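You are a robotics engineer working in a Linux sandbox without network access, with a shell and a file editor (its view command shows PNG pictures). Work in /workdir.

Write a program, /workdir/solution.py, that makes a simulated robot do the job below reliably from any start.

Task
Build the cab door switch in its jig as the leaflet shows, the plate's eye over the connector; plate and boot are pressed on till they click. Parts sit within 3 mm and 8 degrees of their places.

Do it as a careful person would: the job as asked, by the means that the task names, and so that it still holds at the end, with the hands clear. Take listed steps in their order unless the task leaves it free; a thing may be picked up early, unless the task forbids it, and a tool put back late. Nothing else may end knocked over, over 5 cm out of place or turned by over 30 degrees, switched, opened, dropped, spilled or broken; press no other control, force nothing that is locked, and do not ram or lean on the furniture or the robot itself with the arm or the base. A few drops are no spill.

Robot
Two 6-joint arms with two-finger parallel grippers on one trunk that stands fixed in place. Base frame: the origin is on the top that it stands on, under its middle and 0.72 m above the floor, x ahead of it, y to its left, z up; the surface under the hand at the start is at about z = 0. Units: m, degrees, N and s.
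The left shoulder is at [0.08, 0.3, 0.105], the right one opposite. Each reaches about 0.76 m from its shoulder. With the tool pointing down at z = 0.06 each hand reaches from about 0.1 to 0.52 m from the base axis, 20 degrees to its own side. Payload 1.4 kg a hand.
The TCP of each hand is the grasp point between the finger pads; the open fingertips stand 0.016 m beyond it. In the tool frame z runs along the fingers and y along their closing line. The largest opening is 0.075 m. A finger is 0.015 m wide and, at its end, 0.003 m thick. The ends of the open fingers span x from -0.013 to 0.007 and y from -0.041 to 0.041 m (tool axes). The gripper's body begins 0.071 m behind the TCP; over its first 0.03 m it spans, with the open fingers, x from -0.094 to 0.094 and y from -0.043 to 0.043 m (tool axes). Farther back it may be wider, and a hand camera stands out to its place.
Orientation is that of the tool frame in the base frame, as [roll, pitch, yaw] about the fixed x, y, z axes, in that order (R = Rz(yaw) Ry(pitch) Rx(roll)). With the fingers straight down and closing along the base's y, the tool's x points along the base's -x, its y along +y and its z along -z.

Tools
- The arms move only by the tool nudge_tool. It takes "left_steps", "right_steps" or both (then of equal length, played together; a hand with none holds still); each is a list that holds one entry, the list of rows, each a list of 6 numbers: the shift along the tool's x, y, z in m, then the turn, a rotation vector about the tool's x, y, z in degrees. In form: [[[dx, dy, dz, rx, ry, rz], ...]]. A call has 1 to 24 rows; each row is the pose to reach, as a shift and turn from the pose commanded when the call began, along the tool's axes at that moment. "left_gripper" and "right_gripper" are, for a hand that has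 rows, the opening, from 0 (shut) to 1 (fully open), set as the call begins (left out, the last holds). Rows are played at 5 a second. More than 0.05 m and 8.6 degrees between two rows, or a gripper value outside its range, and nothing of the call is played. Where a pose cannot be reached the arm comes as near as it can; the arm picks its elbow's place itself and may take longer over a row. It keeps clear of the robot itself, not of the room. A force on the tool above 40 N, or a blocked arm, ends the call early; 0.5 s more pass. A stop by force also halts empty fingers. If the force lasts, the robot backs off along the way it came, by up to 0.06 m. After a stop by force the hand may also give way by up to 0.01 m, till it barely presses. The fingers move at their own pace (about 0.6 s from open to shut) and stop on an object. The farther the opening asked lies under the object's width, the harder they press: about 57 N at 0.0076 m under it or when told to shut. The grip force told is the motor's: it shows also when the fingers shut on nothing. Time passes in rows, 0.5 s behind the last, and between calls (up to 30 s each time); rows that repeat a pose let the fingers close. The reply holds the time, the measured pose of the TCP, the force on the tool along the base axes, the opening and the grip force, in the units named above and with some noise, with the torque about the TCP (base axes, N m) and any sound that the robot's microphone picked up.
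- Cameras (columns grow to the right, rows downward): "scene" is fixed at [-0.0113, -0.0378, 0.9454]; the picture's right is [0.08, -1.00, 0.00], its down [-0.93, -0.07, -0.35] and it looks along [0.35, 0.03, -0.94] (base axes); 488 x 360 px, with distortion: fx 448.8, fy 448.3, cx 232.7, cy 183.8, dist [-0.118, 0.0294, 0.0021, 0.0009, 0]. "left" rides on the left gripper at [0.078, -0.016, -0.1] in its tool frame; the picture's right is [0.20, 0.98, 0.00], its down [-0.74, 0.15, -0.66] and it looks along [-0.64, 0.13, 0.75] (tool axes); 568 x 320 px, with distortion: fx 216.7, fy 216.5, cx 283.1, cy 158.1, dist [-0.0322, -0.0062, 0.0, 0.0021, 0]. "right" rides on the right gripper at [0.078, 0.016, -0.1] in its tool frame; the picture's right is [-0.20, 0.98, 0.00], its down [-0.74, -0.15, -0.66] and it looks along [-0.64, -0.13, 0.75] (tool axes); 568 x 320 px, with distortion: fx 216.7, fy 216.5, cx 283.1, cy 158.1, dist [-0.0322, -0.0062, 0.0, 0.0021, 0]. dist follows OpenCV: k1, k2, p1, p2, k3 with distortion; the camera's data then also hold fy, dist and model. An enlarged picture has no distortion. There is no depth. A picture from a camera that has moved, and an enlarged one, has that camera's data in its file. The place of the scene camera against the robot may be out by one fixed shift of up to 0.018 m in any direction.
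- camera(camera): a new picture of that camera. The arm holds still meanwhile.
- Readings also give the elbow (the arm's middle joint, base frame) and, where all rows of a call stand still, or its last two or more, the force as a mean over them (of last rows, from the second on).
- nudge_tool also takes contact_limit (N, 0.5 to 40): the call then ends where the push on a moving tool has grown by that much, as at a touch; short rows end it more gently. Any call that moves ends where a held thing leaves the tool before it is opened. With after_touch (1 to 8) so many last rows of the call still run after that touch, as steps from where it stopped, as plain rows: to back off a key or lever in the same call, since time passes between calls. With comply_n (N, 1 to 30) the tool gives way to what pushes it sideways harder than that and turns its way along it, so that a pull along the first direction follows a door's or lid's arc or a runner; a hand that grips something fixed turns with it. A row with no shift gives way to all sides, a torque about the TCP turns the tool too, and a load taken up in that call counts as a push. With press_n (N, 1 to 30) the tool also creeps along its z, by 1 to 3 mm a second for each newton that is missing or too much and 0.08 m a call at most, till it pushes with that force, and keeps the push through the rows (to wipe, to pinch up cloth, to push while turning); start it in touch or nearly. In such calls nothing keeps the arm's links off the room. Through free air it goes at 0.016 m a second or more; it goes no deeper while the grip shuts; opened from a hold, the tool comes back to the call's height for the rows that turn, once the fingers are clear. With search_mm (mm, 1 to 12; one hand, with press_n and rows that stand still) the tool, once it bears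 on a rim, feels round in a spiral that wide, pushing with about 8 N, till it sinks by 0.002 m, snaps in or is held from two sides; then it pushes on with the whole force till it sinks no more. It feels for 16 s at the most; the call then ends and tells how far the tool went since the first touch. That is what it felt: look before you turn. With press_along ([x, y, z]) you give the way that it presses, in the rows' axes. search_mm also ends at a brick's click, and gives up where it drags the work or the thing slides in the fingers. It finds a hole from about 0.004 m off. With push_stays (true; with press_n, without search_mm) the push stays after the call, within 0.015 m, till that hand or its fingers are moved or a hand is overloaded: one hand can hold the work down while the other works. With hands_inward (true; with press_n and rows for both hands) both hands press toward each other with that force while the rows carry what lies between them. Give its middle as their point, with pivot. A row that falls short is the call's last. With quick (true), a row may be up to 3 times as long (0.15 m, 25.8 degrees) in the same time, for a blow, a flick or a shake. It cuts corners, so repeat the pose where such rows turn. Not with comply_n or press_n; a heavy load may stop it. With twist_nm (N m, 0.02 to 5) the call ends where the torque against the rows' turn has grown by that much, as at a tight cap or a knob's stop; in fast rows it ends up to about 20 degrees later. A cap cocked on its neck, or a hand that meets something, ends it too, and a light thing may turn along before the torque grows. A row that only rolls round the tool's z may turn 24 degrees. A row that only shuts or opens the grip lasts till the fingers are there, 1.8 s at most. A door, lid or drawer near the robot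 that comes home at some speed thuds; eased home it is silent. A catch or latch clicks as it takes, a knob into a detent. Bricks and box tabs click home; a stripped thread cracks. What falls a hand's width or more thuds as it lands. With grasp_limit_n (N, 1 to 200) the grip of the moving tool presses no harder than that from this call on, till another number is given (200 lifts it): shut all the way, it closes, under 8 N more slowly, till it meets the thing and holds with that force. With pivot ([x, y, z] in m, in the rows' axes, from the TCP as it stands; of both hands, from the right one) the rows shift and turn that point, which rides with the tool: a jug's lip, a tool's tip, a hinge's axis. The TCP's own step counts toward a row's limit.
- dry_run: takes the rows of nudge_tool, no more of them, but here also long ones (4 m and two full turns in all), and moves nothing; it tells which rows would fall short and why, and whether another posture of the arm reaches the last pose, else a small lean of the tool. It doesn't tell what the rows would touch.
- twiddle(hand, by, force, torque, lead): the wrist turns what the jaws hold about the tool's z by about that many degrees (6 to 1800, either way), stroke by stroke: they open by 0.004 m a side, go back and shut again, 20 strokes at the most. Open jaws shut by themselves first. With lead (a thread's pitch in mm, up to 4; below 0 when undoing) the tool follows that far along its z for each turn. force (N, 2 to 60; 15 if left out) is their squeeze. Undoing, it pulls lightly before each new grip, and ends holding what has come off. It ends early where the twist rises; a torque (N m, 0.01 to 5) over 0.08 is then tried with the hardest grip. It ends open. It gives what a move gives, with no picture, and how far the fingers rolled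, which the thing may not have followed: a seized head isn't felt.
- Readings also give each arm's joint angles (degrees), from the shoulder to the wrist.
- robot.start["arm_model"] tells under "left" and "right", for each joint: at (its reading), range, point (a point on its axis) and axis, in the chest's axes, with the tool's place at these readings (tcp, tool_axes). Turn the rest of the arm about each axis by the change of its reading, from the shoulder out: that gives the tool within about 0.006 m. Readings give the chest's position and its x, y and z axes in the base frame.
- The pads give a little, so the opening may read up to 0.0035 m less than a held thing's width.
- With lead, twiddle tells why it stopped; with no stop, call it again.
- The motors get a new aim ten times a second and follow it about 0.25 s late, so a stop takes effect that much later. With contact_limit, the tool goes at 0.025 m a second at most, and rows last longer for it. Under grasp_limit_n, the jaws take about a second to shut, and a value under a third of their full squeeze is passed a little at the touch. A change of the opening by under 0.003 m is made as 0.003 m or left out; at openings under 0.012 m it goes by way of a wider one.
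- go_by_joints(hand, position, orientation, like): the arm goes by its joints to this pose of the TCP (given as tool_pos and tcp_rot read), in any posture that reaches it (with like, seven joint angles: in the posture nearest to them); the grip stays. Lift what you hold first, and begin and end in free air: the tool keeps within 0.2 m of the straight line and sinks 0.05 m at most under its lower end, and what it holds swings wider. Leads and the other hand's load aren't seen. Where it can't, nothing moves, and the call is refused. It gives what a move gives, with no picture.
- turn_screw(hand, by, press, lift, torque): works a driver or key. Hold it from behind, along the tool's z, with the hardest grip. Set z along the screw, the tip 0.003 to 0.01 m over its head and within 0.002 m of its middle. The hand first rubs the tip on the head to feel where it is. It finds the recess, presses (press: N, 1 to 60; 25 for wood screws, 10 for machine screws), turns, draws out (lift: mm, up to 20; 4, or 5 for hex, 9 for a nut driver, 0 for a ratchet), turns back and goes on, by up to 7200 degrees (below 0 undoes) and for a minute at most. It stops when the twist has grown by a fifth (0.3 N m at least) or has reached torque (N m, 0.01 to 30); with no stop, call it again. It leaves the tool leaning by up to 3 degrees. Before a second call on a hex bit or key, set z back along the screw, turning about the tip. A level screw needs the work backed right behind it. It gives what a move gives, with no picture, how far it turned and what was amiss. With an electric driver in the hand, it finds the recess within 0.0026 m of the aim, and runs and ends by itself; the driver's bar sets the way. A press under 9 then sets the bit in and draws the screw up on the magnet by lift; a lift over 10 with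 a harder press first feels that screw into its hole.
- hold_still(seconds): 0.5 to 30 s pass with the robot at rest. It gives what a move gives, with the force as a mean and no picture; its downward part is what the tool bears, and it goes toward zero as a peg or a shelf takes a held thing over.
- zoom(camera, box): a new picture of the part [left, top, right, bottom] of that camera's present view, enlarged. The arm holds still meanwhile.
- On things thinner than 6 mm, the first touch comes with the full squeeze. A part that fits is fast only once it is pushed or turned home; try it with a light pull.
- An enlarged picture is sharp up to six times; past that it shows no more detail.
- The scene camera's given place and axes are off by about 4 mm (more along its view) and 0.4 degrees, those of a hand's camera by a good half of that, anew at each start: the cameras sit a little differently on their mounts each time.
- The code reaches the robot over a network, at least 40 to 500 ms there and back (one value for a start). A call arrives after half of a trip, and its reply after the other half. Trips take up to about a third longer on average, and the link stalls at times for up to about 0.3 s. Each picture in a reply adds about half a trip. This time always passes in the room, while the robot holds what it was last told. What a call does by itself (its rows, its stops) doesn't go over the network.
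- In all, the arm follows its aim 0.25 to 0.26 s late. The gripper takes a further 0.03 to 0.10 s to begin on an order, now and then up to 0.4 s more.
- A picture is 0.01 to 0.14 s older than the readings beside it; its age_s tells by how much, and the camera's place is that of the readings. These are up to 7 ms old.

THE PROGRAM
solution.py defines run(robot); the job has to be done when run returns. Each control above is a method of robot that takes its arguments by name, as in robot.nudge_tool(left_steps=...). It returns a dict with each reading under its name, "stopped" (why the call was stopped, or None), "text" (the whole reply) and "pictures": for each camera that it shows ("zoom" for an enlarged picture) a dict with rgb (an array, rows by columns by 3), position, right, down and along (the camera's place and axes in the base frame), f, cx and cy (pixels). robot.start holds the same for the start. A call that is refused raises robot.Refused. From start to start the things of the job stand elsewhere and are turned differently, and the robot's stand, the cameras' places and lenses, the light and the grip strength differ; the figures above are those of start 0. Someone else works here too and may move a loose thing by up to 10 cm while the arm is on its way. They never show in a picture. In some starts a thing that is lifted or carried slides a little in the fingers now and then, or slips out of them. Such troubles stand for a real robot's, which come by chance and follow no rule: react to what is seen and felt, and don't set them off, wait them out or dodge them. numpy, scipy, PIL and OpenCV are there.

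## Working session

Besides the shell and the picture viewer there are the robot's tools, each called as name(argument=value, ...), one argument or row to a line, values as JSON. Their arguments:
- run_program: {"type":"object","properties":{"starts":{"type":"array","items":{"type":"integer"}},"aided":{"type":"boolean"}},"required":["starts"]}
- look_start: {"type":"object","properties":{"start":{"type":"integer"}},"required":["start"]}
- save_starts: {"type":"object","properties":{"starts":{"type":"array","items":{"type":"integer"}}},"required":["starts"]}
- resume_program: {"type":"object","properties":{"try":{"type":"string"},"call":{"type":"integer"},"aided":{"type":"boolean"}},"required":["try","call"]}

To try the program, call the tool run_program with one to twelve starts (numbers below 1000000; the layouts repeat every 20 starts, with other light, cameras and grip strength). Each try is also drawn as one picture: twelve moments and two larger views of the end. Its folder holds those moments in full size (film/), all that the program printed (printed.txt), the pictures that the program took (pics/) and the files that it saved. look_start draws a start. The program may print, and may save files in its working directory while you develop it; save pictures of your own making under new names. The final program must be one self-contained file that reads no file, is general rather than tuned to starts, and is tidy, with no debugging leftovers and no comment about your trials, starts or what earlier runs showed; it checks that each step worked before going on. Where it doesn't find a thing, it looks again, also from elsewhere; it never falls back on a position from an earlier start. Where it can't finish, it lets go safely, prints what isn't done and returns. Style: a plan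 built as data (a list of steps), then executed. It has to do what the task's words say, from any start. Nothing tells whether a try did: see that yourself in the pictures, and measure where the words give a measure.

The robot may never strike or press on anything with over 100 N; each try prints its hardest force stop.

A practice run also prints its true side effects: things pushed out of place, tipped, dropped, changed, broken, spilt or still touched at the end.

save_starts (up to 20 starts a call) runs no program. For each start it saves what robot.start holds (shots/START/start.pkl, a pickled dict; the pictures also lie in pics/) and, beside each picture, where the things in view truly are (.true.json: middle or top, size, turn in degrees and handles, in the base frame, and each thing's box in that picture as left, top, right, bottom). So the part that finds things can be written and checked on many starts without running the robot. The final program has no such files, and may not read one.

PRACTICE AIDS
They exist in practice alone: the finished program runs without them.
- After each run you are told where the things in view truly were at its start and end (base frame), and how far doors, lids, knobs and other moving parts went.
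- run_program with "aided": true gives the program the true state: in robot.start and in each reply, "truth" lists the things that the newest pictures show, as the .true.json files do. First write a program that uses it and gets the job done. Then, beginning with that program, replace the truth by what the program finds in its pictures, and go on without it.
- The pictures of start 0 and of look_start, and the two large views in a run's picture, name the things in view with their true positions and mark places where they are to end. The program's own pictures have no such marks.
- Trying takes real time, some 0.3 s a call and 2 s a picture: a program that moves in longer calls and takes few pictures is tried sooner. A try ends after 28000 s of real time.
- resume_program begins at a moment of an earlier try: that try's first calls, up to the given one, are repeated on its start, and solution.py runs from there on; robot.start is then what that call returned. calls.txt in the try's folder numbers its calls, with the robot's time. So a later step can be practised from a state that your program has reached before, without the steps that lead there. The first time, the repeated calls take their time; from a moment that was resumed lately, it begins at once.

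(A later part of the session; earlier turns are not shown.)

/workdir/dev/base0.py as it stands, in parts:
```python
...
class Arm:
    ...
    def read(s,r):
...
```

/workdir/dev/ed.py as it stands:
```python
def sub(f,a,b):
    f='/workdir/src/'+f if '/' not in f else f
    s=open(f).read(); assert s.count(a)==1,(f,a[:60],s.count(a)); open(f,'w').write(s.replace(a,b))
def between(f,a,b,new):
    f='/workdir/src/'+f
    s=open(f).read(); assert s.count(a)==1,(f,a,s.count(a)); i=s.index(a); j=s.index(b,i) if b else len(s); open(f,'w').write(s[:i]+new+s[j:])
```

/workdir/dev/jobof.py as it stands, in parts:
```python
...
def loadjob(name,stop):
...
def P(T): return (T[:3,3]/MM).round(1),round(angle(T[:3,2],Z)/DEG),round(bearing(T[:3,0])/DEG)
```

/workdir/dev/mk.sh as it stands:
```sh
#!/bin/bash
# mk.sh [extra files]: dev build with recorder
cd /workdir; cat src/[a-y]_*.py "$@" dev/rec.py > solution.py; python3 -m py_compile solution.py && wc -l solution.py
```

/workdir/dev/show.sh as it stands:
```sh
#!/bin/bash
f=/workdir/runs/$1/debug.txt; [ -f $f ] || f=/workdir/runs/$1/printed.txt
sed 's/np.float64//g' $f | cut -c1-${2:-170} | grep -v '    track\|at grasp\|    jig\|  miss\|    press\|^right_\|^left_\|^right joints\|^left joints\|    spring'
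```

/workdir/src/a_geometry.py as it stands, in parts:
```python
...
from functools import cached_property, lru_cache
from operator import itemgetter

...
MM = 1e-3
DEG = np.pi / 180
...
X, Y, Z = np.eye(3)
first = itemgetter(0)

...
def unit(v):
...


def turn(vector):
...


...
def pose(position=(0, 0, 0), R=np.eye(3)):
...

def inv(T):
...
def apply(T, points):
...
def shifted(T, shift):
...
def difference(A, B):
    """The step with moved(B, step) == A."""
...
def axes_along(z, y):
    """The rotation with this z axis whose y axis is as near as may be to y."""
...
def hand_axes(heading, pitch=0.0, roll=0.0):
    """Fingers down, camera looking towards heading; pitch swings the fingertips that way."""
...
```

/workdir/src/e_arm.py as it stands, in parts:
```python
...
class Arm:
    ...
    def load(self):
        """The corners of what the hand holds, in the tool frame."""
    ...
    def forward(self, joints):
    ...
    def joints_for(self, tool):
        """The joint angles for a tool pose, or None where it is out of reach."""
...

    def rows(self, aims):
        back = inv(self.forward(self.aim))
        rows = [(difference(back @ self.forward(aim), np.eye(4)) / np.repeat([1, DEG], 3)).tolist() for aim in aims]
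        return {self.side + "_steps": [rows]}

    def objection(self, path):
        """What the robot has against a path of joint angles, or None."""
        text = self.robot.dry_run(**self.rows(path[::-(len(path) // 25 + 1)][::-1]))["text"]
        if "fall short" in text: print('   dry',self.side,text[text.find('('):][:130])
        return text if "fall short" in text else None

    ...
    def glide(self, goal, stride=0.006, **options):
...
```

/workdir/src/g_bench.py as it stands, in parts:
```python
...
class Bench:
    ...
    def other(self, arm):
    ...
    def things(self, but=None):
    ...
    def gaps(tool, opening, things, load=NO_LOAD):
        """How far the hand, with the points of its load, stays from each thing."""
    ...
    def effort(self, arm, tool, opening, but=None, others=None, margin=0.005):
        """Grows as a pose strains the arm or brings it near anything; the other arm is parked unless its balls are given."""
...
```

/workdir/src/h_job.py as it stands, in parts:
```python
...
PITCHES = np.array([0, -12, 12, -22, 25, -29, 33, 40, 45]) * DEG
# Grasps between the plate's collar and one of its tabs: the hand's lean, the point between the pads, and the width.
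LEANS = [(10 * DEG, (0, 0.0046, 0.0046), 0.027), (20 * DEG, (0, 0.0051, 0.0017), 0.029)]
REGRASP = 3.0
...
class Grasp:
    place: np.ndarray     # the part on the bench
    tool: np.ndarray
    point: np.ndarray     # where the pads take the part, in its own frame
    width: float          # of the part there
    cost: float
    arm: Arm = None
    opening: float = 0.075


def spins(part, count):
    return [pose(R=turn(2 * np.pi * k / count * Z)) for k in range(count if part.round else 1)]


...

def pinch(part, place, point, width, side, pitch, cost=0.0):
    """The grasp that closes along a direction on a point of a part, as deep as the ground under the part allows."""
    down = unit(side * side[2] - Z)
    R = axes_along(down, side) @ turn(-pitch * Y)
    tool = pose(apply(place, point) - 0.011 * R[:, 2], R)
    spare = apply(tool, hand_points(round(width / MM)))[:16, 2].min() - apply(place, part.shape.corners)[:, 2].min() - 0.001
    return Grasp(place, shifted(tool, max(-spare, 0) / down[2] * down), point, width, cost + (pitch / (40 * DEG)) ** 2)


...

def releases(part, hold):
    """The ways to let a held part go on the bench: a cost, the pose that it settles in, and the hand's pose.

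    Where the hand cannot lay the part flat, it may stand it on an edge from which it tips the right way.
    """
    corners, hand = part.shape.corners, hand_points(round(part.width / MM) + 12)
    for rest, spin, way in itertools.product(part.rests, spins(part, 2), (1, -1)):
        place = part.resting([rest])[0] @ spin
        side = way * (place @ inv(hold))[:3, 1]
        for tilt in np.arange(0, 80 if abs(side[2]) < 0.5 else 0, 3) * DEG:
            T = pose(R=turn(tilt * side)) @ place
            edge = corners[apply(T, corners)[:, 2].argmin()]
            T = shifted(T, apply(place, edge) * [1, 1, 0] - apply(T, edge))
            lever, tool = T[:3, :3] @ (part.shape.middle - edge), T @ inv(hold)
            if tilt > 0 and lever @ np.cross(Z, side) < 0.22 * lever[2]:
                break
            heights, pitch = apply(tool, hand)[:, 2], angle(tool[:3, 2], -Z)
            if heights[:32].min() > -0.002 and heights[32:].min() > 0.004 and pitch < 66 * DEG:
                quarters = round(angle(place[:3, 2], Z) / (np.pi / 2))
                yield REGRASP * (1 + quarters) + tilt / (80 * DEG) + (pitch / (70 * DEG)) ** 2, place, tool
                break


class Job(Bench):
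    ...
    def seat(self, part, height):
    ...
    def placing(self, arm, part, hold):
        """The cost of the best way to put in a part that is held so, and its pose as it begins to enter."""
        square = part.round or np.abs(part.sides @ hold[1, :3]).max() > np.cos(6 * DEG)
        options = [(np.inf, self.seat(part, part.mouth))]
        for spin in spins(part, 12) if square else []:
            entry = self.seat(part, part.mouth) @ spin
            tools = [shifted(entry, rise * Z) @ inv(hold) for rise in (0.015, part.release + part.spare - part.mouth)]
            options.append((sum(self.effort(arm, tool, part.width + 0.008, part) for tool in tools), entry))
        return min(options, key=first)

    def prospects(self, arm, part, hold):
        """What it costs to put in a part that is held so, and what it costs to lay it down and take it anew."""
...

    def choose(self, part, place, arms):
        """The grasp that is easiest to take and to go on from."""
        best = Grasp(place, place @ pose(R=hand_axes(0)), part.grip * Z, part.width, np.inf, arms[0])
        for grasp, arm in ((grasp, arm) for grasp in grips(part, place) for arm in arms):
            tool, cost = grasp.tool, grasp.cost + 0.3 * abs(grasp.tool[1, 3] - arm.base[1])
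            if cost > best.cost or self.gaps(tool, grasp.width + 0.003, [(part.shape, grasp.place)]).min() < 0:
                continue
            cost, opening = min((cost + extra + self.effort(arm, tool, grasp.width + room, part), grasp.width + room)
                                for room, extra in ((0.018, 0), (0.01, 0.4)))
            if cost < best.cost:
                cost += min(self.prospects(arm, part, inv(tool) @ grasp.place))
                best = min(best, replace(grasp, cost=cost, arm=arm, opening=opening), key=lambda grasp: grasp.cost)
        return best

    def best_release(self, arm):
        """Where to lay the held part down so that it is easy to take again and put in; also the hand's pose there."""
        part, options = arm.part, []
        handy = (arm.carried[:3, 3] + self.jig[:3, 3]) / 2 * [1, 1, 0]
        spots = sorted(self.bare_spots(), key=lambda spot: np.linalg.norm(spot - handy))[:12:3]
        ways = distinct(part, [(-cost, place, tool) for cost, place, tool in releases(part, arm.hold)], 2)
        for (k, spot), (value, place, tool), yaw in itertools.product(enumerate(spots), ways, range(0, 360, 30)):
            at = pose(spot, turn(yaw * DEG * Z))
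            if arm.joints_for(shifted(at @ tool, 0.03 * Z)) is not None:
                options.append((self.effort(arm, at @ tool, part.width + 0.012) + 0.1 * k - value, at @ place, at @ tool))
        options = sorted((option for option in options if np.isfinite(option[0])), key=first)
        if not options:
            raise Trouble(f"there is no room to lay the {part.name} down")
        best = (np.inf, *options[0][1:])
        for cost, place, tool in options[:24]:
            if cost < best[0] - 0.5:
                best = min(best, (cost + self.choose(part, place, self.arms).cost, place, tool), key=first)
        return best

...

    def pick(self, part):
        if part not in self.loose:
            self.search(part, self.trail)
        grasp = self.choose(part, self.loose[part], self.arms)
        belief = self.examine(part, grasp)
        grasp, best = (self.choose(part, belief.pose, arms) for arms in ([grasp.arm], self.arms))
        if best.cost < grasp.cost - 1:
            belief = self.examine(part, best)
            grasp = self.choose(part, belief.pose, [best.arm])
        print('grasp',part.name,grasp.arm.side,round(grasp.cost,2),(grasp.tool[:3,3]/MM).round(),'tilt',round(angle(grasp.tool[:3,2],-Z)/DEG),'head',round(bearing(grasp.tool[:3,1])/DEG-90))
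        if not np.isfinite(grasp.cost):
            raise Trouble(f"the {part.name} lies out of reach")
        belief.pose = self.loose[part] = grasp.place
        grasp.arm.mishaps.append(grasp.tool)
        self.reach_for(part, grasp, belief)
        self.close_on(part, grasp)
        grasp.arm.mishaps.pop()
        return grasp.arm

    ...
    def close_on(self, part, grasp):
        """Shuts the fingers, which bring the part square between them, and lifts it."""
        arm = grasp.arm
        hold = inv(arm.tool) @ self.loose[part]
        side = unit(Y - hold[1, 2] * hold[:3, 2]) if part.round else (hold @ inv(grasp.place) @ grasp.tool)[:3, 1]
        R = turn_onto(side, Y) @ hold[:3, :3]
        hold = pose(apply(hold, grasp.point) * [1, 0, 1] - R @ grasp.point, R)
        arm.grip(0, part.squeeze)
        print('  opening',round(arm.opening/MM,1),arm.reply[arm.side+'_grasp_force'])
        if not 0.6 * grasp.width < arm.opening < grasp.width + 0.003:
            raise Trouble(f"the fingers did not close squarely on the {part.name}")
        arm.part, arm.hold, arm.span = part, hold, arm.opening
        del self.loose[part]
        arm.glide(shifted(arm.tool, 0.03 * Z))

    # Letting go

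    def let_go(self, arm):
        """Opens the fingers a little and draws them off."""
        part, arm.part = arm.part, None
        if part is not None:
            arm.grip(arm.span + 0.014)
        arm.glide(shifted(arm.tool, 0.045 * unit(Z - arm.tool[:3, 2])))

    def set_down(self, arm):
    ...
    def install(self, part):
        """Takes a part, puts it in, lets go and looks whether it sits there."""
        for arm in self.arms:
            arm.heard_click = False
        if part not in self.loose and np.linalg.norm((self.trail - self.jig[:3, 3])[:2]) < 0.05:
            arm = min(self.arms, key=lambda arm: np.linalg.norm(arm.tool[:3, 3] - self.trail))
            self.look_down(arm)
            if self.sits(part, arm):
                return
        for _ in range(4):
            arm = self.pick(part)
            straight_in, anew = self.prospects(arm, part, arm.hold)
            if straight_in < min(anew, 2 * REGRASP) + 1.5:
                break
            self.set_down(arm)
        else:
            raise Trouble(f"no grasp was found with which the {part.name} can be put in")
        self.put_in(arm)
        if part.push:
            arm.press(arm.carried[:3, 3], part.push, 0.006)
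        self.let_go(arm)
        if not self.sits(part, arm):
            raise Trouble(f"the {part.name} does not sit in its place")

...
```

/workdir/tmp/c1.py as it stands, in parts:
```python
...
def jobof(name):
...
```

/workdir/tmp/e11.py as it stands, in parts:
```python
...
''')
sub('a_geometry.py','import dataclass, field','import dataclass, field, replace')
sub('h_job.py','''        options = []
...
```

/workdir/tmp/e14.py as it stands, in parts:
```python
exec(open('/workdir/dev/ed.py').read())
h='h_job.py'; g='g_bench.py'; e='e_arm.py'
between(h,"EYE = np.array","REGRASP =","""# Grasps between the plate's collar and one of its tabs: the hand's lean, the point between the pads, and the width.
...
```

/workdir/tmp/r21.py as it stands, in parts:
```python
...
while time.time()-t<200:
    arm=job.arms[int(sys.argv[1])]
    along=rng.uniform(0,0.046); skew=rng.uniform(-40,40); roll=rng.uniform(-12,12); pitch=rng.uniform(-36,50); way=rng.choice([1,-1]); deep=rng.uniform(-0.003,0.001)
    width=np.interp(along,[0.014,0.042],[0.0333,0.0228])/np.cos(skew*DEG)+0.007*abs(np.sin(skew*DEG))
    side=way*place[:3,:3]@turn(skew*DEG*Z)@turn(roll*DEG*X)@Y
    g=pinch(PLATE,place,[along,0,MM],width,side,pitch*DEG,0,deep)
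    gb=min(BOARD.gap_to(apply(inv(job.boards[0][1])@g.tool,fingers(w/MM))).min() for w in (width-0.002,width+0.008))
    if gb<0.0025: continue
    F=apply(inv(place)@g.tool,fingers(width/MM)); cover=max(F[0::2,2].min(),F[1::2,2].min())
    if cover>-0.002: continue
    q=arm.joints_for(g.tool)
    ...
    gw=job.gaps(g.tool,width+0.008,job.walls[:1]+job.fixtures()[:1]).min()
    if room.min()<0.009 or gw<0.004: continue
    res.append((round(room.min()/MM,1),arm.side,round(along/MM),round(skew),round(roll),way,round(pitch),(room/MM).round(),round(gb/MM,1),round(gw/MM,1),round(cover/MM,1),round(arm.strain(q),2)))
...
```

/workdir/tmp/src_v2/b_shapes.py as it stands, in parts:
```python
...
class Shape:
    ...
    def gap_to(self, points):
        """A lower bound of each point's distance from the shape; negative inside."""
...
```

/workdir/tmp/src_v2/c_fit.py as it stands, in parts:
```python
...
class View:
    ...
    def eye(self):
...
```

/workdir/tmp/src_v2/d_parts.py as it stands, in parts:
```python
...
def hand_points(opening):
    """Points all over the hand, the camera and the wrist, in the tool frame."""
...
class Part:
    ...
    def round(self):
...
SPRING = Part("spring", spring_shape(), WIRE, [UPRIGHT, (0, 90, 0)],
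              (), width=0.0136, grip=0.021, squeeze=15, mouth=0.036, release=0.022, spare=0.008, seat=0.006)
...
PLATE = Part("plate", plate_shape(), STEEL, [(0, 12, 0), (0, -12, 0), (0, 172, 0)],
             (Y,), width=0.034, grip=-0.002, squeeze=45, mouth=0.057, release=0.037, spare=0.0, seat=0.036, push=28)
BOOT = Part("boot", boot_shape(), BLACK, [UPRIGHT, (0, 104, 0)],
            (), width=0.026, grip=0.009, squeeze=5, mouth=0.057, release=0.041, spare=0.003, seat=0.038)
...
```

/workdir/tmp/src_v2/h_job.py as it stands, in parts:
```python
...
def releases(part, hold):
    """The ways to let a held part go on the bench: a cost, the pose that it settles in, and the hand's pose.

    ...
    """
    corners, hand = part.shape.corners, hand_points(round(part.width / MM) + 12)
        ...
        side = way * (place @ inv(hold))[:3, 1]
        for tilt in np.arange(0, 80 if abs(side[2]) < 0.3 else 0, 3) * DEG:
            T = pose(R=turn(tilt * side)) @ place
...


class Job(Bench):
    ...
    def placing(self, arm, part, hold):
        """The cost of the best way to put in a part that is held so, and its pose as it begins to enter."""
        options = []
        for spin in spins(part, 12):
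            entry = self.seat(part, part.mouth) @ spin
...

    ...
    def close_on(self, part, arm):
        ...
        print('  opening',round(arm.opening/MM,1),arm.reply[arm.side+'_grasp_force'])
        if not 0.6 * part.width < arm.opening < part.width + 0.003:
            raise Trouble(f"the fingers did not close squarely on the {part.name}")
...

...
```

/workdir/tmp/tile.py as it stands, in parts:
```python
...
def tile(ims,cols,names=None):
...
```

```bash
cd /workdir && export OMP_NUM_THREADS=1 OPENBLAS_NUM_THREADS=1 && sed -e 's/skew=rng.uniform(-40,40); roll=rng.uniform(-12,12)/skew=rng.uniform(-18,18); roll=rng.uniform(-32,32)/' -e 's/deep=rng.uniform(-0.003,0.001)/deep=rng.uniform(-0.003,0.006)/' -e 's/g=pinch(PLATE,place,\[along,0,MM\],width,side,pitch\*DEG,0,deep)/g=pinch(PLATE,place,[along,0,MM-deep],width,side,pitch*DEG)/' -e 's/room.min()<0.009/room.min()<0.004/' -e 's/if gb<0.0025/if gb<0.0015/' -e 's/if cover>-0.002/if cover>-0.001/' -e 's/job.arms\[int(sys.argv\[1\])\]/job.arms[rng.integers(2)]/' tmp/r21.py > tmp/r21b.py; (timeout 500 python3 tmp/r21b.py 0 > tmp/o0.txt &  timeout 500 python3 tmp/r21b.py 1 > tmp/o1.txt; wait); head -14 tmp/o0.txt; head -14 tmp/o1.txt
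```

```text
22.4 left 41 10 32 1 -31 [ 51.  22.  36. 185.] 2.1 17.4 -3.0 0.0
1
28.9 left 39 14 31 1 -33 [ 53.  29.  35. 188.] 2.2 16.8 -3.0 0.0
17.7 left 44 7 26 1 -27 [ 36.  18.  39. 194.] 2.4 19.4 -1.5 0.0
14.7 left 45 6 28 1 -26 [ 37.  15.  39. 193.] 2.3 18.7 -1.6 0.0
8.1 left 42 3 30 1 -31 [ 42.   8.  35. 185.] 2.0 17.1 -4.6 0.0
4
```

```bash
cd /workdir && export OMP_NUM_THREADS=1 OPENBLAS_NUM_THREADS=1 && cat > tmp/e15.py <<'E'
exec(open('/workdir/dev/ed.py').read())
h='h_job.py'; g='g_bench.py'; e='e_arm.py'
between(h,"# Grasps between the plate's","RIM =","""REGRASP = 3.0   # the cost of laying a part down and taking it anew
""")
between(h,"    point: np.ndarray     # where the pads","\n\ndef spins","""    point: np.ndarray     # where the fingers take the part, in its own frame
    cost: float
    arm: Arm = None
    opening: float = 0.075    # zero where the shut fingers only hook into the part
""")
between(h,"def pinch(","\n\ndef releases",'''def pinch(part, place, side, pitch):
    """The grasp that closes along a direction, as deep as the ground under the part allows."""
    down = unit(side * side[2] - Z)
    R = axes_along(down, side) @ turn(-pitch * Y)
    tool = pose(apply(place, part.grip * Z) - 0.011 * R[:, 2], R)
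    spare = apply(tool, hand_points(round(part.width / MM)))[:16, 2].min() - apply(place, part.shape.corners)[:, 2].min() - 0.001
    return Grasp(place, shifted(tool, max(-spare, 0) / down[2] * down), part.grip * Z, (pitch / (40 * DEG)) ** 2)


def grips(part, place):
    """The ways to take a part as it lies."""
    ends = [place, place @ pose(2 * part.shape.middle, turn(np.pi * X))] if part is SPRING else [place]
    for pitch, T in itertools.product(PITCHES, ends):
        axis = T[:3, 2]
        if not part.round:
            sides = [T[:3, :3] @ side * way for side in part.sides for way in (1, -1)]
        elif abs(axis[2]) < 0.7:
            sides = [unit(np.cross(axis, Z)) * way for way in (1, -1)]
        else:
            axis = np.sign(axis[2]) * Z
            sides = [hand_axes(heading * DEG)[:, 1] for heading in range(0, 360, 15) if axis[2] > 0 or part is not SPRING]
        for side in sides:
            if abs(side[2]) < 0.5:
                yield pinch(part, pose(T[:3, 3], axes_along(axis, side)) if part.round else T, side, pitch)


def hooks(place):
    """The ways to set the corner of the shut fingers into the collar of the plate."""
    for heading, pitch, roll in itertools.product(range(0, 360, 15), (25, 40), (0, -20, 20, -32, 32, -42, 42)):
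        R, rim = hand_axes(heading * DEG, pitch * DEG, roll * DEG), 0.0075 * Z
        yield Grasp(place, pose(apply(place, rim) - 0.0133 * R[:, 2], R), rim, 2 * REGRASP + 0.01 * abs(roll), opening=0)
''')
sub(h,"""        square = part.round or np.abs(part.sides @ hold[1, :3]).max() > np.cos(6 * DEG)
        options = [(np.inf, self.seat(part, part.mouth))]
        for spin in spins(part, 12) if square else []:""","""        options = []
        for spin in spins(part, 12):""")
between(h,"    def choose(self","    def best_release",'''    def choose(self, part, place, arms):
        """The grasp that is easiest to take and to go on from; for a plate that is hemmed in, a hook."""
        best = Grasp(place, place @ pose(R=hand_axes(0)), part.grip * Z, np.inf, arms[0])
        for grasp, arm in itertools.product(grips(part, place), arms):
            tool, cost = grasp.tool, grasp.cost + 0.3 * abs(grasp.tool[1, 3] - arm.base[1])
            if cost > best.cost or self.gaps(tool, part.width + 0.003, [(part.shape, grasp.place)]).min() < 0:
                continue
            cost, opening = min((cost + extra + self.effort(arm, tool, part.width + room, part), part.width + room)
                                for room, extra in ((0.018, 0), (0.01, 0.4)))
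            if cost < best.cost:
                cost += min(self.prospects(arm, part, inv(tool) @ grasp.place))
                best = min(best, replace(grasp, cost=cost, arm=arm, opening=opening), key=by_cost)
        for hook, arm in itertools.product(hooks(place) if part is PLATE and place[2, 2] > 0.9 else [], arms):
            if hook.cost < best.cost:
                best = min(best, replace(hook, cost=hook.cost + self.effort(arm, hook.tool, 0, part), arm=arm), key=by_cost)
        return best

''')
sub('a_geometry.py',"from operator import itemgetter","from operator import attrgetter, itemgetter")
sub('a_geometry.py',"first = itemgetter(0)","first, by_cost = itemgetter(0), attrgetter(\"cost\")")
sub(h,"""        self.close_on(part, grasp)
        grasp.arm.mishaps.pop()""","""        (self.close_on if grasp.opening else self.draw_out)(part, grasp)
        grasp.arm.mishaps.pop()""")
sub(h,"""    def pick(self, part):
""","""    def pick(self, part):
        \"\"\"Takes a part up, or at least draws it to where it can be taken; gives the arm that did so.\"\"\"
""")
sub(h,"if not 0.6 * grasp.width < arm.opening < grasp.width + 0.003:","if not 0.6 * part.width < arm.opening < part.width + 0.003:")
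sub(h,"""    # Letting go
""","""    def draw_out(self, part, hook):
        \"\"\"Slides a part over free bench with the fingertips that are hooked into it.\"\"\"
        arm, place = hook.arm, self.loose[part]

        def cost(shift):
            middle = (place[:3, 3] + shift) * [1, 1, 0] + 0.004 * Z
            if min(shape.gap_to(apply(inv(T), [middle]))[0] for shape, T in self.things(part) + self.walls) < 0.024:
                return np.inf
            return self.effort(arm, shifted(arm.tool, shift), 0, part) + self.choose(part, shifted(place, shift), self.arms).cost
        shift = min((turn(way * DEG * Z) @ (0.06 * X) for way in range(0, 360, 15)), key=cost)
        print('  draw out',(shift/MM).round(),cost(shift))
        self.loose[part] = shifted(place, shift)
        arm.glide(shifted(arm.tool, shift), 0.004)
        self.let_go(arm)

    # Letting go
""")
sub(h,"""        for _ in range(4):
            arm = self.pick(part)
""","""        for _ in range(5):
            arm = self.pick(part)
            if arm.part is None:
                continue
""")
sub(h,"80 if abs(side[2]) < 0.5 else 0","80 if abs(side[2]) < 0.3 else 0")
E
python3 tmp/e15.py; dev/mk.sh; python3 dev/names.py; grep -n "grasp.width" src/*.py; cat > tmp/r17.py <<'E'
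exec(open('/workdir/dev/jobof.py').read())
import time
job=loadjob('021_start147',171); t=time.time()
for a in job.arms: a.fix=a.shift
for k in range(3):
    g=job.choose(PLATE,job.loose[PLATE],job.arms); a=g.arm; q=a.joints_for(g.tool)
    print(round(time.time()-t),a.side,round(g.cost,2),g.point,g.opening,P(g.tool),(a.room(q,g.opening,[job.other(a).parked_balls])/MM).round(),(job.gaps(g.tool,g.opening,job.boards+job.walls[:1])/MM).round(1),(q/DEG).round()); a.mishaps.append(g.tool)
print(job.choose(BOOT,job.loose[BOOT],job.arms).cost)
E
timeout 500 python3 tmp/r17.py
```

```text
2036 solution.py
undefined RESUME in __init__
unused globals []
unused methods {'__getattr__'}
unknown attrs set()
3 left 6.77 [0.     0.     0.0075] 0 (array([129.8, 224.1,  29.9]), 132, 60) [ 18. 147.  24. 356.] [15.2 15.7] [  37.    6.  135.   77.   65. -103.]
6 left 6.82 [0.     0.     0.0075] 0 (array([129.2, 221.6,  29.9]), 132, 45) [ 24. 118.  20. 345.] [15.2 15.3] [  46.    8.  133.   79.   69. -108.]
9 left 7.1 [0.     0.     0.0075] 0 (array([128. , 219.3,  29.9]), 132, 30) [ 29.  98.  14. 316.] [13.9 14.8] [  55.    9.  132.   80.   73. -112.]
0.8840260766963405
```

run_program(
  starts=[167,187],
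  aided=true,
)

```text
start 167: the program ran to its end; ended at 576 s after 573 calls; force stops 0; side effects: none; picture: runs/025_start167/film.png
truly, at the start (base frame, m): brown switch housing middle [0.351, -0.065, 0.018], turned 75.0 degrees; coil spring middle [0.295, 0.11, 0.013], turned -103.0 degrees; white plunger middle [0.17, -0.136, 0.015], turned 75.0 degrees; steel switch plate middle [0.122, 0.203, 0.015], turned -90.0 degrees; black rubber boot middle [0.084, -0.048, 0.011], turned -33.0 degrees; grey switch cover middle [0.301, 0.306, 0.008], turned -16.0 degrees; boot tip middle [0.288, 0.31, 0.018], slid to 0.0 (shut 0.0, open 0.004); boot tip middle [0.278, 0.38, 0.018], slid to 0.0 (shut 0.0, open 0.004); grey switch cover middle [0.292, 0.381, 0.008], turned 6.0 degrees; grey switch cover middle [0.191, 0.308, 0.008], turned 11.0 degrees; small kit board middle [0.168, 0.176, 0.011], turned -81.0 degrees; leaflet middle [0.5, -0.053, 0.133], turned -89.0 degrees; grey switch cover middle [0.182, 0.373, 0.008], turned -10.0 degrees; red thumb screw middle [0.318, 0.49, 0.024], turned -90.0 degrees; red thumb screw middle [0.318, 0.53, 0.024], turned -90.0 degrees; leaflet middle [0.487, 0.55, 0.133], turned -90.0 degrees
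truly, at the end (base frame, m): brown switch housing middle [0.218, 0.062, 0.03], turned -90.0 degrees; coil spring middle [0.218, 0.071, 0.031], turned -130.0 degrees; white plunger middle [0.242, -0.05, 0.007], turned -143.0 degrees; steel switch plate middle [0.122, 0.203, 0.015], turned -90.0 degrees; black rubber boot middle [0.084, -0.048, 0.011], turned -33.0 degrees; grey switch cover middle [0.191, 0.308, 0.008], turned 11.0 degrees; boot tip middle [0.288, 0.31, 0.018], slid to 0.0 (shut 0.0, open 0.004); boot tip middle [0.278, 0.38, 0.018], slid to 0.0 (shut 0.0, open 0.004); grey switch cover middle [0.182, 0.373, 0.008], turned -10.0 degrees; grey switch cover middle [0.292, 0.381, 0.008], turned 6.0 degrees; grey switch cover middle [0.301, 0.306, 0.008], turned -16.0 degrees; red thumb screw middle [0.318, 0.49, 0.024], turned -90.0 degrees; small kit board middle [0.168, 0.176, 0.011], turned -81.0 degrees; red thumb screw middle [0.318, 0.53, 0.024], turned -90.0 degrees; screw holder middle [0.318, 0.55, 0.008], turned -90.0 degrees; red thumb screw middle [0.318, 0.57, 0.024], turned -90.0 degrees
truly, parts that move: boot tip slides from 0 (shut) to 4 (open) mm: 0 at the start, 0 to 0 on the way, 0 at the end
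troubles 12 Not done: put the plunger on the spring; put the plate on, i
calls 574 pics 91 cpu 154

start 187: the program ran to its end; ended at 632 s after 556 calls; force stops 0; side effects: none; picture: runs/025_start187/film.png
truly, at the start (base frame, m): brown switch housing middle [0.351, -0.065, 0.018], turned 75.0 degrees; coil spring middle [0.295, 0.11, 0.013], turned -103.0 degrees; white plunger middle [0.17, -0.136, 0.015], turned 75.0 degrees; steel switch plate middle [0.122, 0.203, 0.015], turned -90.0 degrees; black rubber boot middle [0.084, -0.048, 0.011], turned -33.0 degrees; grey switch cover middle [0.301, 0.306, 0.008], turned -16.0 degrees; boot tip middle [0.288, 0.31, 0.018], slid to 0.0 (shut 0.0, open 0.004); boot tip middle [0.278, 0.38, 0.018], slid to 0.0 (shut 0.0, open 0.004); grey switch cover middle [0.292, 0.381, 0.008], turned 6.0 degrees; grey switch cover middle [0.191, 0.308, 0.008], turned 11.0 degrees; boot tip middle [0.178, 0.305, 0.018], slid to 0.0 (shut 0.0, open 0.004); small kit board middle [0.168, 0.176, 0.011], turned -81.0 degrees; leaflet middle [0.503, -0.054, 0.133], turned -89.0 degrees; grey switch cover middle [0.182, 0.373, 0.008], turned -10.0 degrees; boot tip middle [0.168, 0.375, 0.018], slid to 0.0 (shut 0.0, open 0.004); red thumb screw middle [0.318, 0.49, 0.024], turned -90.0 degrees
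truly, at the end (base frame, m): brown switch housing middle [0.218, 0.062, 0.03], turned -90.0 degrees; coil spring middle [0.219, 0.071, 0.031], turned -118.0 degrees; white plunger middle [0.219, 0.071, 0.052], turned 75.0 degrees; steel switch plate middle [0.122, 0.203, 0.015], turned -90.0 degrees; black rubber boot middle [0.084, -0.048, 0.011], turned -33.0 degrees; boot tip middle [0.178, 0.305, 0.018], slid to 0.0 (shut 0.0, open 0.004); boot tip middle [0.168, 0.375, 0.018], slid to 0.0 (shut 0.0, open 0.004); grey switch cover middle [0.191, 0.308, 0.008], turned 11.0 degrees; boot tip middle [0.278, 0.38, 0.018], slid to 0.0 (shut 0.0, open 0.004); boot tip middle [0.288, 0.31, 0.018], slid to 0.0 (shut 0.0, open 0.004); grey switch cover middle [0.182, 0.373, 0.008], turned -10.0 degrees; grey switch cover middle [0.292, 0.381, 0.008], turned 6.0 degrees; grey switch cover middle [0.301, 0.306, 0.008], turned -16.0 degrees; red thumb screw middle [0.318, 0.49, 0.024], turned -90.0 degrees; small kit board middle [0.168, 0.176, 0.011], turned -81.0 degrees; red thumb screw middle [0.318, 0.53, 0.024], turned -90.0 degrees
truly, parts that move: boot tip slides from 0 (shut) to 4 (open) mm: 0 at the start, 0 to 0 on the way, 0 at the end
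troubles 11 Not done: put the plate on, its eye over the connector; pres
calls 557 pics 78 cpu 192
```

```bash
cd /workdir && bash dev/show.sh 025_start167 170 | sed -n '/put the housing/,$p' | grep -v '  fit\|lowered\|dipped' | uniq -c | head -70; echo ======; bash dev/show.sh 025_start187 170 | sed -n '/put the plate on/,$p' | uniq -c | head -30
```

```text
      1 put the housing into the pocket 64.8 83.5
      1   examine housing [(0.65, [349.0, -73.0, 0.0], 1, 75), (0.58, [349.0, -73.0, 36.0], 179, 75)]
      1   examine housing [(0.7, [349.0, -73.0, 1.0], 1, 76), (0.62, [348.0, -73.0, 37.0], 179, 75)]
      1 grasp housing right 0.58 [346. -72.  39.] tilt 12 head -15
      1   opening 27.2 33.7
      1    dry right (row 14: joint 6 at its end (1 is at the shoulder); short by 0.008 m and 138.0 degrees; another posture of the arm reaches the las
      1    dry right (row 14: joint 6 at its end (1 is at the shoulder); short by 0.01 m and 137.0 degrees; another posture of the arm reaches the last
      1    dry right (row 14: joint 6 at its end (1 is at the shoulder); short by 0.008 m and 137.0 degrees; another posture of the arm reaches the las
      1    dry right (row 14: joint 6 at its end (1 is at the shoulder); short by 0.006 m and 138.0 degrees; another posture of the arm reaches the las
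      1    dry right (row 14: joint 6 at its end (1 is at the shoulder); short by 0.004 m and 138.0 degrees; another posture of the arm reaches the las
      1    dry right (row 14: joint 6 at its end (1 is at the shoulder); short by 0.005 m and 138.0 degrees; another posture of the arm reaches the las
      1    dry right (row 14: joint 6 at its end (1 is at the shoulder); short by 0.007 m and 138.0 degrees; another posture of the arm reaches the las
      1    dry right (row 14: joint 6 at its end (1 is at the shoulder); short by 0.01 m and 137.0 degrees; another posture of the arm reaches the last
      1    dry right (row 14: joint 6 at its end (1 is at the shoulder); short by 0.011 m and 137.0 degrees; another posture of the arm reaches the las
      1   the right hand was held up on its way
      1 set down housing 3.21 [247. -54.   0.] 150 0 from 0 pitch 12
      1   examine housing [(0.53, [248.0, -54.0, -0.0], 1, 150), (0.47, [248.0, -54.0, 35.0], 179, -31)]
      1   examine housing [(0.63, [248.0, -54.0, -0.0], 1, 149), (0.53, [248.0, -54.0, 35.0], 179, -30)]
      1 grasp housing right 0.18 [248. -54.  39.] tilt 0 head -30
      1   opening 27.6 30.9
      1   watch 0.8 [110. 177. 142.] 40
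      1    dry left (row 15: the arm would meet the robot's body; short by 0.011 m and 2.0 degrees; another posture of the arm reaches the last pose)
      1 sits housing [-0.2 -0.6  0.3 -0.7 -0.1  0.3] False
      1 put the spring into the bore 231.0 204.8
      1   examine spring [(0.72, [296.0, 110.0, -2.0], 1, 0), (0.36, [284.0, 110.0, 7.0], 91, 179)]
      1   examine spring [(0.84, [295.0, 108.0, -5.0], 2, 4), (0.34, [309.0, 100.0, 8.0], 89, 149)]
      1 grasp spring left 0.06 [295. 108.  29.] tilt 0 head -45
      1   opening 13.2 12.8
      1    !! left stopped in row 6 (left hand): the held thing left the tool; the commanded pose is now the measured one 
      1   the spring has slipped out of the fingers
      1   candidates spring [(0.56, [296.0, 110.0, -3.0], 2), (0.46, [94.0, -55.0, 6.0], 88)]
      1   candidates spring [(0.76, [296.0, 110.0, -2.0], 0), (0.56, [302.0, 98.0, 6.0], 90)]
      1   examine spring [(0.63, [295.0, 109.0, -4.0], 1, -4), (0.34, [302.0, 101.0, 7.0], 89, 129)]
      1   examine spring [(0.78, [296.0, 110.0, -5.0], 2, -4), (0.24, [307.0, 106.0, 6.0], 89, 165)]
      1 grasp spring left 0.06 [295. 110.  28.] tilt 0 head -30
      1   opening 13.2 10.5
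      1   watch 0.76 [ 233. -131.  158.] 40
      1 sits spring [0. 0. 0. 0. 0. 0.] False
      1 put the plunger on the spring 305.3 315.7
      1   examine plunger [(0.74, [170.0, -138.0, 2.0], 0, 4)]
      1   examine plunger [(0.39, [170.0, -138.0, 2.0], 0, 4)]
      1   the plunger is not where it was seen
      1   candidates plunger [(0.81, [248.0, -107.0, 13.0], 98), (0.37, [225.0, -117.0, -0.0], 1)]
      1   examine plunger [(0.61, [246.0, -107.0, 11.0], 96, 24)]
      1   examine plunger [(0.69, [246.0, -107.0, 11.0], 95, 25), (0.33, [224.0, -116.0, -2.0], 3, 0)]
      1 grasp plunger right 1.52 [ 218. -118.   19.] tilt 33 head 21
      1   opening 10.8 12.3
      1   watch 0.61 [181. 216. 142.] 40
      1   the plunger does not go in
      1 set down plunger 7.28 [232. -37.   9.] -60 97 from 97 pitch 30
      1    dry right (row 17: joint 6 at its end (1 is at the shoulder); short by 0.002 m and 137.0 degrees; another posture of the arm reaches the las
      1    dry right (row 17: joint 6 at its end (1 is at the shoulder); short by 0.001 m and 138.0 degrees; another posture of the arm reaches the las
      1    dry right (row 17: joint 6 at its end (1 is at the shoulder); short by 0.002 m and 137.0 degrees; another posture of the arm reaches the las
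      1    dry right (row 17: joint 6 at its end (1 is at the shoulder); short by 0.003 m and 137.0 degrees; another posture of the arm reaches the las
      1    dry right (row 17: joint 6 at its end (1 is at the shoulder); short by 0.004 m and 137.0 degrees; another posture of the arm reaches the las
      2    dry right (row 17: joint 6 at its end (1 is at the shoulder); short by 0.003 m and 137.0 degrees; another posture of the arm reaches the las
      1    dry right (row 17: joint 6 at its end (1 is at the shoulder); short by 0.002 m and 138.0 degrees; another posture of the arm reaches the las
      1    dry right (row 17: joint 6 at its end (1 is at the shoulder); short by 0.001 m and 138.0 degrees; another posture of the arm reaches the las
      1    dry right (row 16: joint 6 at its end (1 is at the shoulder); short by 0.001 m and 133.0 degrees; another posture of the arm reaches the las
      1    dry right (row 16: joint 6 at its end (1 is at the shoulder); short by 0.002 m and 134.0 degrees; another posture of the arm reaches the las
      2    dry right (row 16: joint 6 at its end (1 is at the shoulder); short by 0.002 m and 133.0 degrees; another posture of the arm reaches the las
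      1    dry right (row 16: joint 6 at its end (1 is at the shoulder); short by 0.003 m and 133.0 degrees; another posture of the arm reaches the las
      2    dry right (row 16: joint 6 at its end (1 is at the shoulder); short by 0.002 m and 133.0 degrees; another posture of the arm reaches the las
      2    dry right (row 16: joint 6 at its end (1 is at the shoulder); short by 0.001 m and 134.0 degrees; another posture of the arm reaches the las
      2    dry right (row 17: joint 6 at its end (1 is at the shoulder); short by 0.001 m and 133.0 degrees; another posture of the arm reaches the las
      1    dry right (row 17: joint 6 at its end (1 is at the shoulder); short by 0.002 m and 133.0 degrees; another posture of the arm reaches the las
      3    dry right (row 17: joint 6 at its end (1 is at the shoulder); short by 0.002 m and 132.0 degrees; another posture of the arm reaches the las
      3    dry right (row 17: joint 6 at its end (1 is at the shoulder); short by 0.001 m and 133.0 degrees; another posture of the arm reaches the las
      1    dry right (row 16: joint 6 at its end (1 is at the shoulder); short by 0.002 m and 140.0 degrees; another posture of the arm reaches the las
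      1    dry right (row 16: joint 6 at its end (1 is at the shoulder); short by 0.001 m and 140.0 degrees; another posture of the arm reaches the las
======
      1 put the plate on, its eye over the connector 366.6 349.6
      1   examine plate [(0.78, [125.0, 222.0, 12.0], 14, -92), (0.41, [123.0, 222.0, 9.0], 12, 177)]
      1   examine plate [(0.82, [125.0, 222.0, 12.0], 14, -92), (0.64, [126.0, 221.0, 14.0], 165, -91)]
      1 grasp plate left 6.49 [135. 221.  30.] tilt 40 head -150
      1   the plate is no longer under the hand
      1    dry left (row 17: joint 4 at its end (1 is at the shoulder); short by 0.002 m and 183.0 degrees; another posture of the arm reaches the las
      2    dry left (row 17: joint 4 at its end (1 is at the shoulder); short by 0.003 m and 183.0 degrees; another posture of the arm reaches the las
      1    dry left (row 17: joint 4 at its end (1 is at the shoulder); short by 0.003 m and 182.0 degrees; another posture of the arm reaches the las
      3    dry left (row 17: joint 4 at its end (1 is at the shoulder); short by 0.003 m and 183.0 degrees; another posture of the arm reaches the las
      1    dry left (row 17: joint 4 at its end (1 is at the shoulder); short by 0.004 m and 183.0 degrees; another posture of the arm reaches the las
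      1    dry left (row 17: joint 4 at its end (1 is at the shoulder); short by 0.005 m and 183.0 degrees; another posture of the arm reaches the las
      1    dry left (row 18: joint 4 at its end (1 is at the shoulder); short by 0.002 m and 175.0 degrees; another posture of the arm reaches the las
      2    dry left (row 18: joint 4 at its end (1 is at the shoulder); short by 0.003 m and 175.0 degrees; another posture of the arm reaches the las
      1    dry left (row 18: joint 4 at its end (1 is at the shoulder); short by 0.004 m and 172.0 degrees; another posture of the arm reaches the las
      1    dry left (row 18: joint 4 at its end (1 is at the shoulder); short by 0.003 m and 174.0 degrees; another posture of the arm reaches the las
      1    dry left (row 18: joint 4 at its end (1 is at the shoulder); short by 0.003 m and 175.0 degrees; another posture of the arm reaches the las
      2    dry left (row 18: joint 4 at its end (1 is at the shoulder); short by 0.005 m and 175.0 degrees; another posture of the arm reaches the las
      1    dry left (row 18: joint 4 at its end (1 is at the shoulder); short by 0.006 m and 168.0 degrees; another posture of the arm reaches the las
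      2    dry left (row 18: joint 4 at its end (1 is at the shoulder); short by 0.003 m and 175.0 degrees; another posture of the arm reaches the las
      3    dry left (row 18: joint 4 at its end (1 is at the shoulder); short by 0.004 m and 175.0 degrees; another posture of the arm reaches the las
      3    dry left (row 18: joint 4 at its end (1 is at the shoulder); short by 0.003 m and 175.0 degrees; another posture of the arm reaches the las
      1    dry left (row 18: joint 4 at its end (1 is at the shoulder); short by 0.005 m and 175.0 degrees; another posture of the arm reaches the las
      1    dry left (row 17: joint 4 at its end (1 is at the shoulder); short by 0.002 m and 208.0 degrees; another posture of the arm reaches the las
      1    dry left (row 17: joint 4 at its end (1 is at the shoulder); short by 0.003 m and 208.0 degrees; another posture of the arm reaches the las
      1    dry left (row 17: joint 4 at its end (1 is at the shoulder); short by 0.004 m and 208.0 degrees; another posture of the arm reaches the las
      3    dry left (row 17: joint 4 at its end (1 is at the shoulder); short by 0.003 m and 207.0 degrees; another posture of the arm reaches the las
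      1    dry left (row 17: joint 4 at its end (1 is at the shoulder); short by 0.004 m and 208.0 degrees; another posture of the arm reaches the las
      1    dry left (row 17: joint 4 at its end (1 is at the shoulder); short by 0.004 m and 207.0 degrees; another posture of the arm reaches the las
      1    dry left (row 17: joint 4 at its end (1 is at the shoulder); short by 0.005 m and 208.0 degrees; another posture of the arm reaches the las
      1   the left hand finds no place to look from
```

```bash
cd /workdir && export OMP_NUM_THREADS=1 OPENBLAS_NUM_THREADS=1 && cat > tmp/e16.py <<'E'
exec(open('/workdir/dev/ed.py').read())
e='e_arm.py'
between(e,"    def rows(self","\n    def objection",'''    def rows(self, aims):
        """Joint aims as the robot takes them; a turn goes on past a half turn rather than jumping round."""
        back, rows = inv(self.forward(self.aim)), [np.zeros(6)]
        for aim in aims:
            row = difference(back @ self.forward(aim), np.eye(4)) / np.repeat([1, DEG], 3)
            if np.linalg.norm(row - rows[-1]) > 180:
                row[3:] -= 360 * unit(row[3:])
            rows.append(row)
        return {self.side + "_steps": [np.array(rows[1:]).tolist()]}
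''')
E
python3 tmp/e16.py; dev/mk.sh; sed -n '/grasp plunger right 1.52/,/set down plunger/p' runs/025_start167/debug.txt | cut -c1-140 | tail -n +14; sed -n '/grasp plate left/,/no longer/p' runs/025_start187/debug.txt; cat > tmp/pp.py <<'E'
exec(open('/workdir/dev/fake.py').read())
# pp.py RUN t0 t1 [cols] : the pictures taken between two clock times
L=load(sys.argv[1]); t0,t1=map(float,sys.argv[2:4]); clock=0; ims=[];names=[]
for i,e in enumerate(L):
    clock=e['r'].get('clock',clock)
    if e['tag']=='zoom' and t0<=clock<=t1: ims.append(pic(e)['rgb'][:,:,::-1]); names.append(f"{i} {e['kw']['camera']} {clock}")
step=max(1,-(-len(ims)//12)); print(len(ims))
cv2.imwrite('/workdir/tmp/a.png',tile(ims[::step],3,names[::step]))
E
python3 tmp/pp.py 025_start187 366 400; cp tmp/a.png tmp/b.png;  python3 tmp/pp.py 025_start167 365 470
```

```text
2041 solution.py
  fit plunger 0.72 151 [np.float64(0.28), np.float64(0.72)] [-0.4 -0.6 -1.5 -1.1 -1.5 -0.1]
  miss [-1.4  0.1 -0.   1.9 -0.5  0. ] gap 22.1 True
  miss [-0.  -1.8 -0.  -0.1 -0.4 -0. ] gap 19.5 False
  miss [ 1.7 -0.5 -0.  -0.2  0.3  0. ] gap 12.3 False
  miss [ 1.3  0.6 -0.   0.2 -0.3 -0. ] gap 11.7 False
  miss [ 0.2  0.3 -0.   0.1 -0.1  0. ] gap 9.6 False
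    jig right 0.93 192 [ 0.4 -0.7 -0.2 -0.2  0.1 -0.1]
    jig left 0.68 348 [ 0.2  0.4  0.4 -0.5  0.2 -0.1]
  fit plunger 0.73 161 [np.float64(0.26), np.float64(0.73)] [ 0.1 -0.4  0.3 -0.9 -1.3 -0. ]
  miss [ 0.6  0.2 -0.   0.9  1.2 -0. ] gap 10.1 True
  dipped [-0.8  1.3  0.5 -0.7 -1.6 -0. ] [-1.6 -0.9  1.8]
    jig right 0.95 187 [ 0.7 -0.2  0.1 -0.1  0.1 -0.1]
    jig left 0.69 348 [ 0.1  0.1  0.3 -0.   0.   0. ]
  fit plunger 0.74 154 [np.float64(0.32), np.float64(0.74)] [ 0.1  0.1 -0.3  0.2  0.4 -0. ]
  miss [ 2.9  2.7 -0.   1.2 -1.2  0. ] gap 7.0 True
  miss [ 0.4 -0.6 -0.  -0.  -0.2  0. ] gap 6.0 False
    jig right 0.94 194 [-0.2  0.5 -0.1  0.  -0.   0. ]
    jig left 0.7 348 [ 0.2 -0.1  0.  -0.  -0.1  0. ]
  fit plunger 0.72 152 [np.float64(0.26), np.float64(0.72)] [-0.2  0.2  0.1  0.6  0.6  0. ]
  miss [ 0.4 -0.3 -0.  -0.6 -0.8  0. ] gap 6.2 True
  dipped [0.1 1.  2.9 0.9 0.7 0. ] [-1.8 -0.4  1.5]
    jig right 0.92 202 [ 0.2 -0.2  0.7 -0.1 -0.   0.1]
    jig left 0.71 348 [ 0.1 -0.1  0.2 -0.  -0.   0. ]
  fit plunger 0.78 132 [np.float64(0.26), np.float64(0.78)] [ 0.   0.2 -0.1  0.4  0.8 -0. ]
  miss [ 1.2  0.2  0.   0.  -2.   0. ] gap 1.6 True
  miss [-0.8  1.1  0.   0.1  0.1  0. ] gap 1.8 False
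  miss [-0.4  0.4  0.   0.1  0.2 -0. ] gap 2.8 False
  miss [-0.1 -0.1 -0.   0.   0.3  0. ] gap 5.8 False
    jig right 0.92 197 [-2.2  1.  -0.2  0.1 -0.   0.3]
    jig left 0.69 349 [ 0.2  0.   0.2  0.   0.  -0. ]
  fit plunger 0.7 149 [np.float64(0.3), np.float64(0.7)] [ 0.2 -0.4  0.2 -1.2 -1.8 -0. ]
  miss [-2.5  1.3 -0.   1.4  2.  -0. ] gap 6.2 True
  miss [-0.8 -0.7 -0.  -0.2  0.2 -0. ] gap 8.7 False
    jig right 0.93 188 [ 0.4 -0.1 -0.2  0.   0.  -0.1]
    jig left 0.7 347 [ 0.1 -0.1  0.1 -0.  -0.  -0. ]
  fit plunger 0.71 157 [np.float64(0.21), np.float64(0.71)] [ 0.2 -0.5  0.1 -0.9 -0.5 -0. ]
  miss [-0.5 -0.3 -0.   0.8  0.7  0. ] gap 8.9 True
  dipped [-0.7 -0.5  1.1 -0.9 -0.5 -0. ] [-0.4 -1.3  0.9]
  the plunger does not go in
set down plunger 7.28 [232. -37.   9.] -60 97 from 97 pitch 30
grasp plate left 6.49 [135. 221.  30.] tilt 40 head -150
    track 0.16 [0. 0. 0. 0. 0. 0.]
  the plate is no longer under the hand
4
14
```

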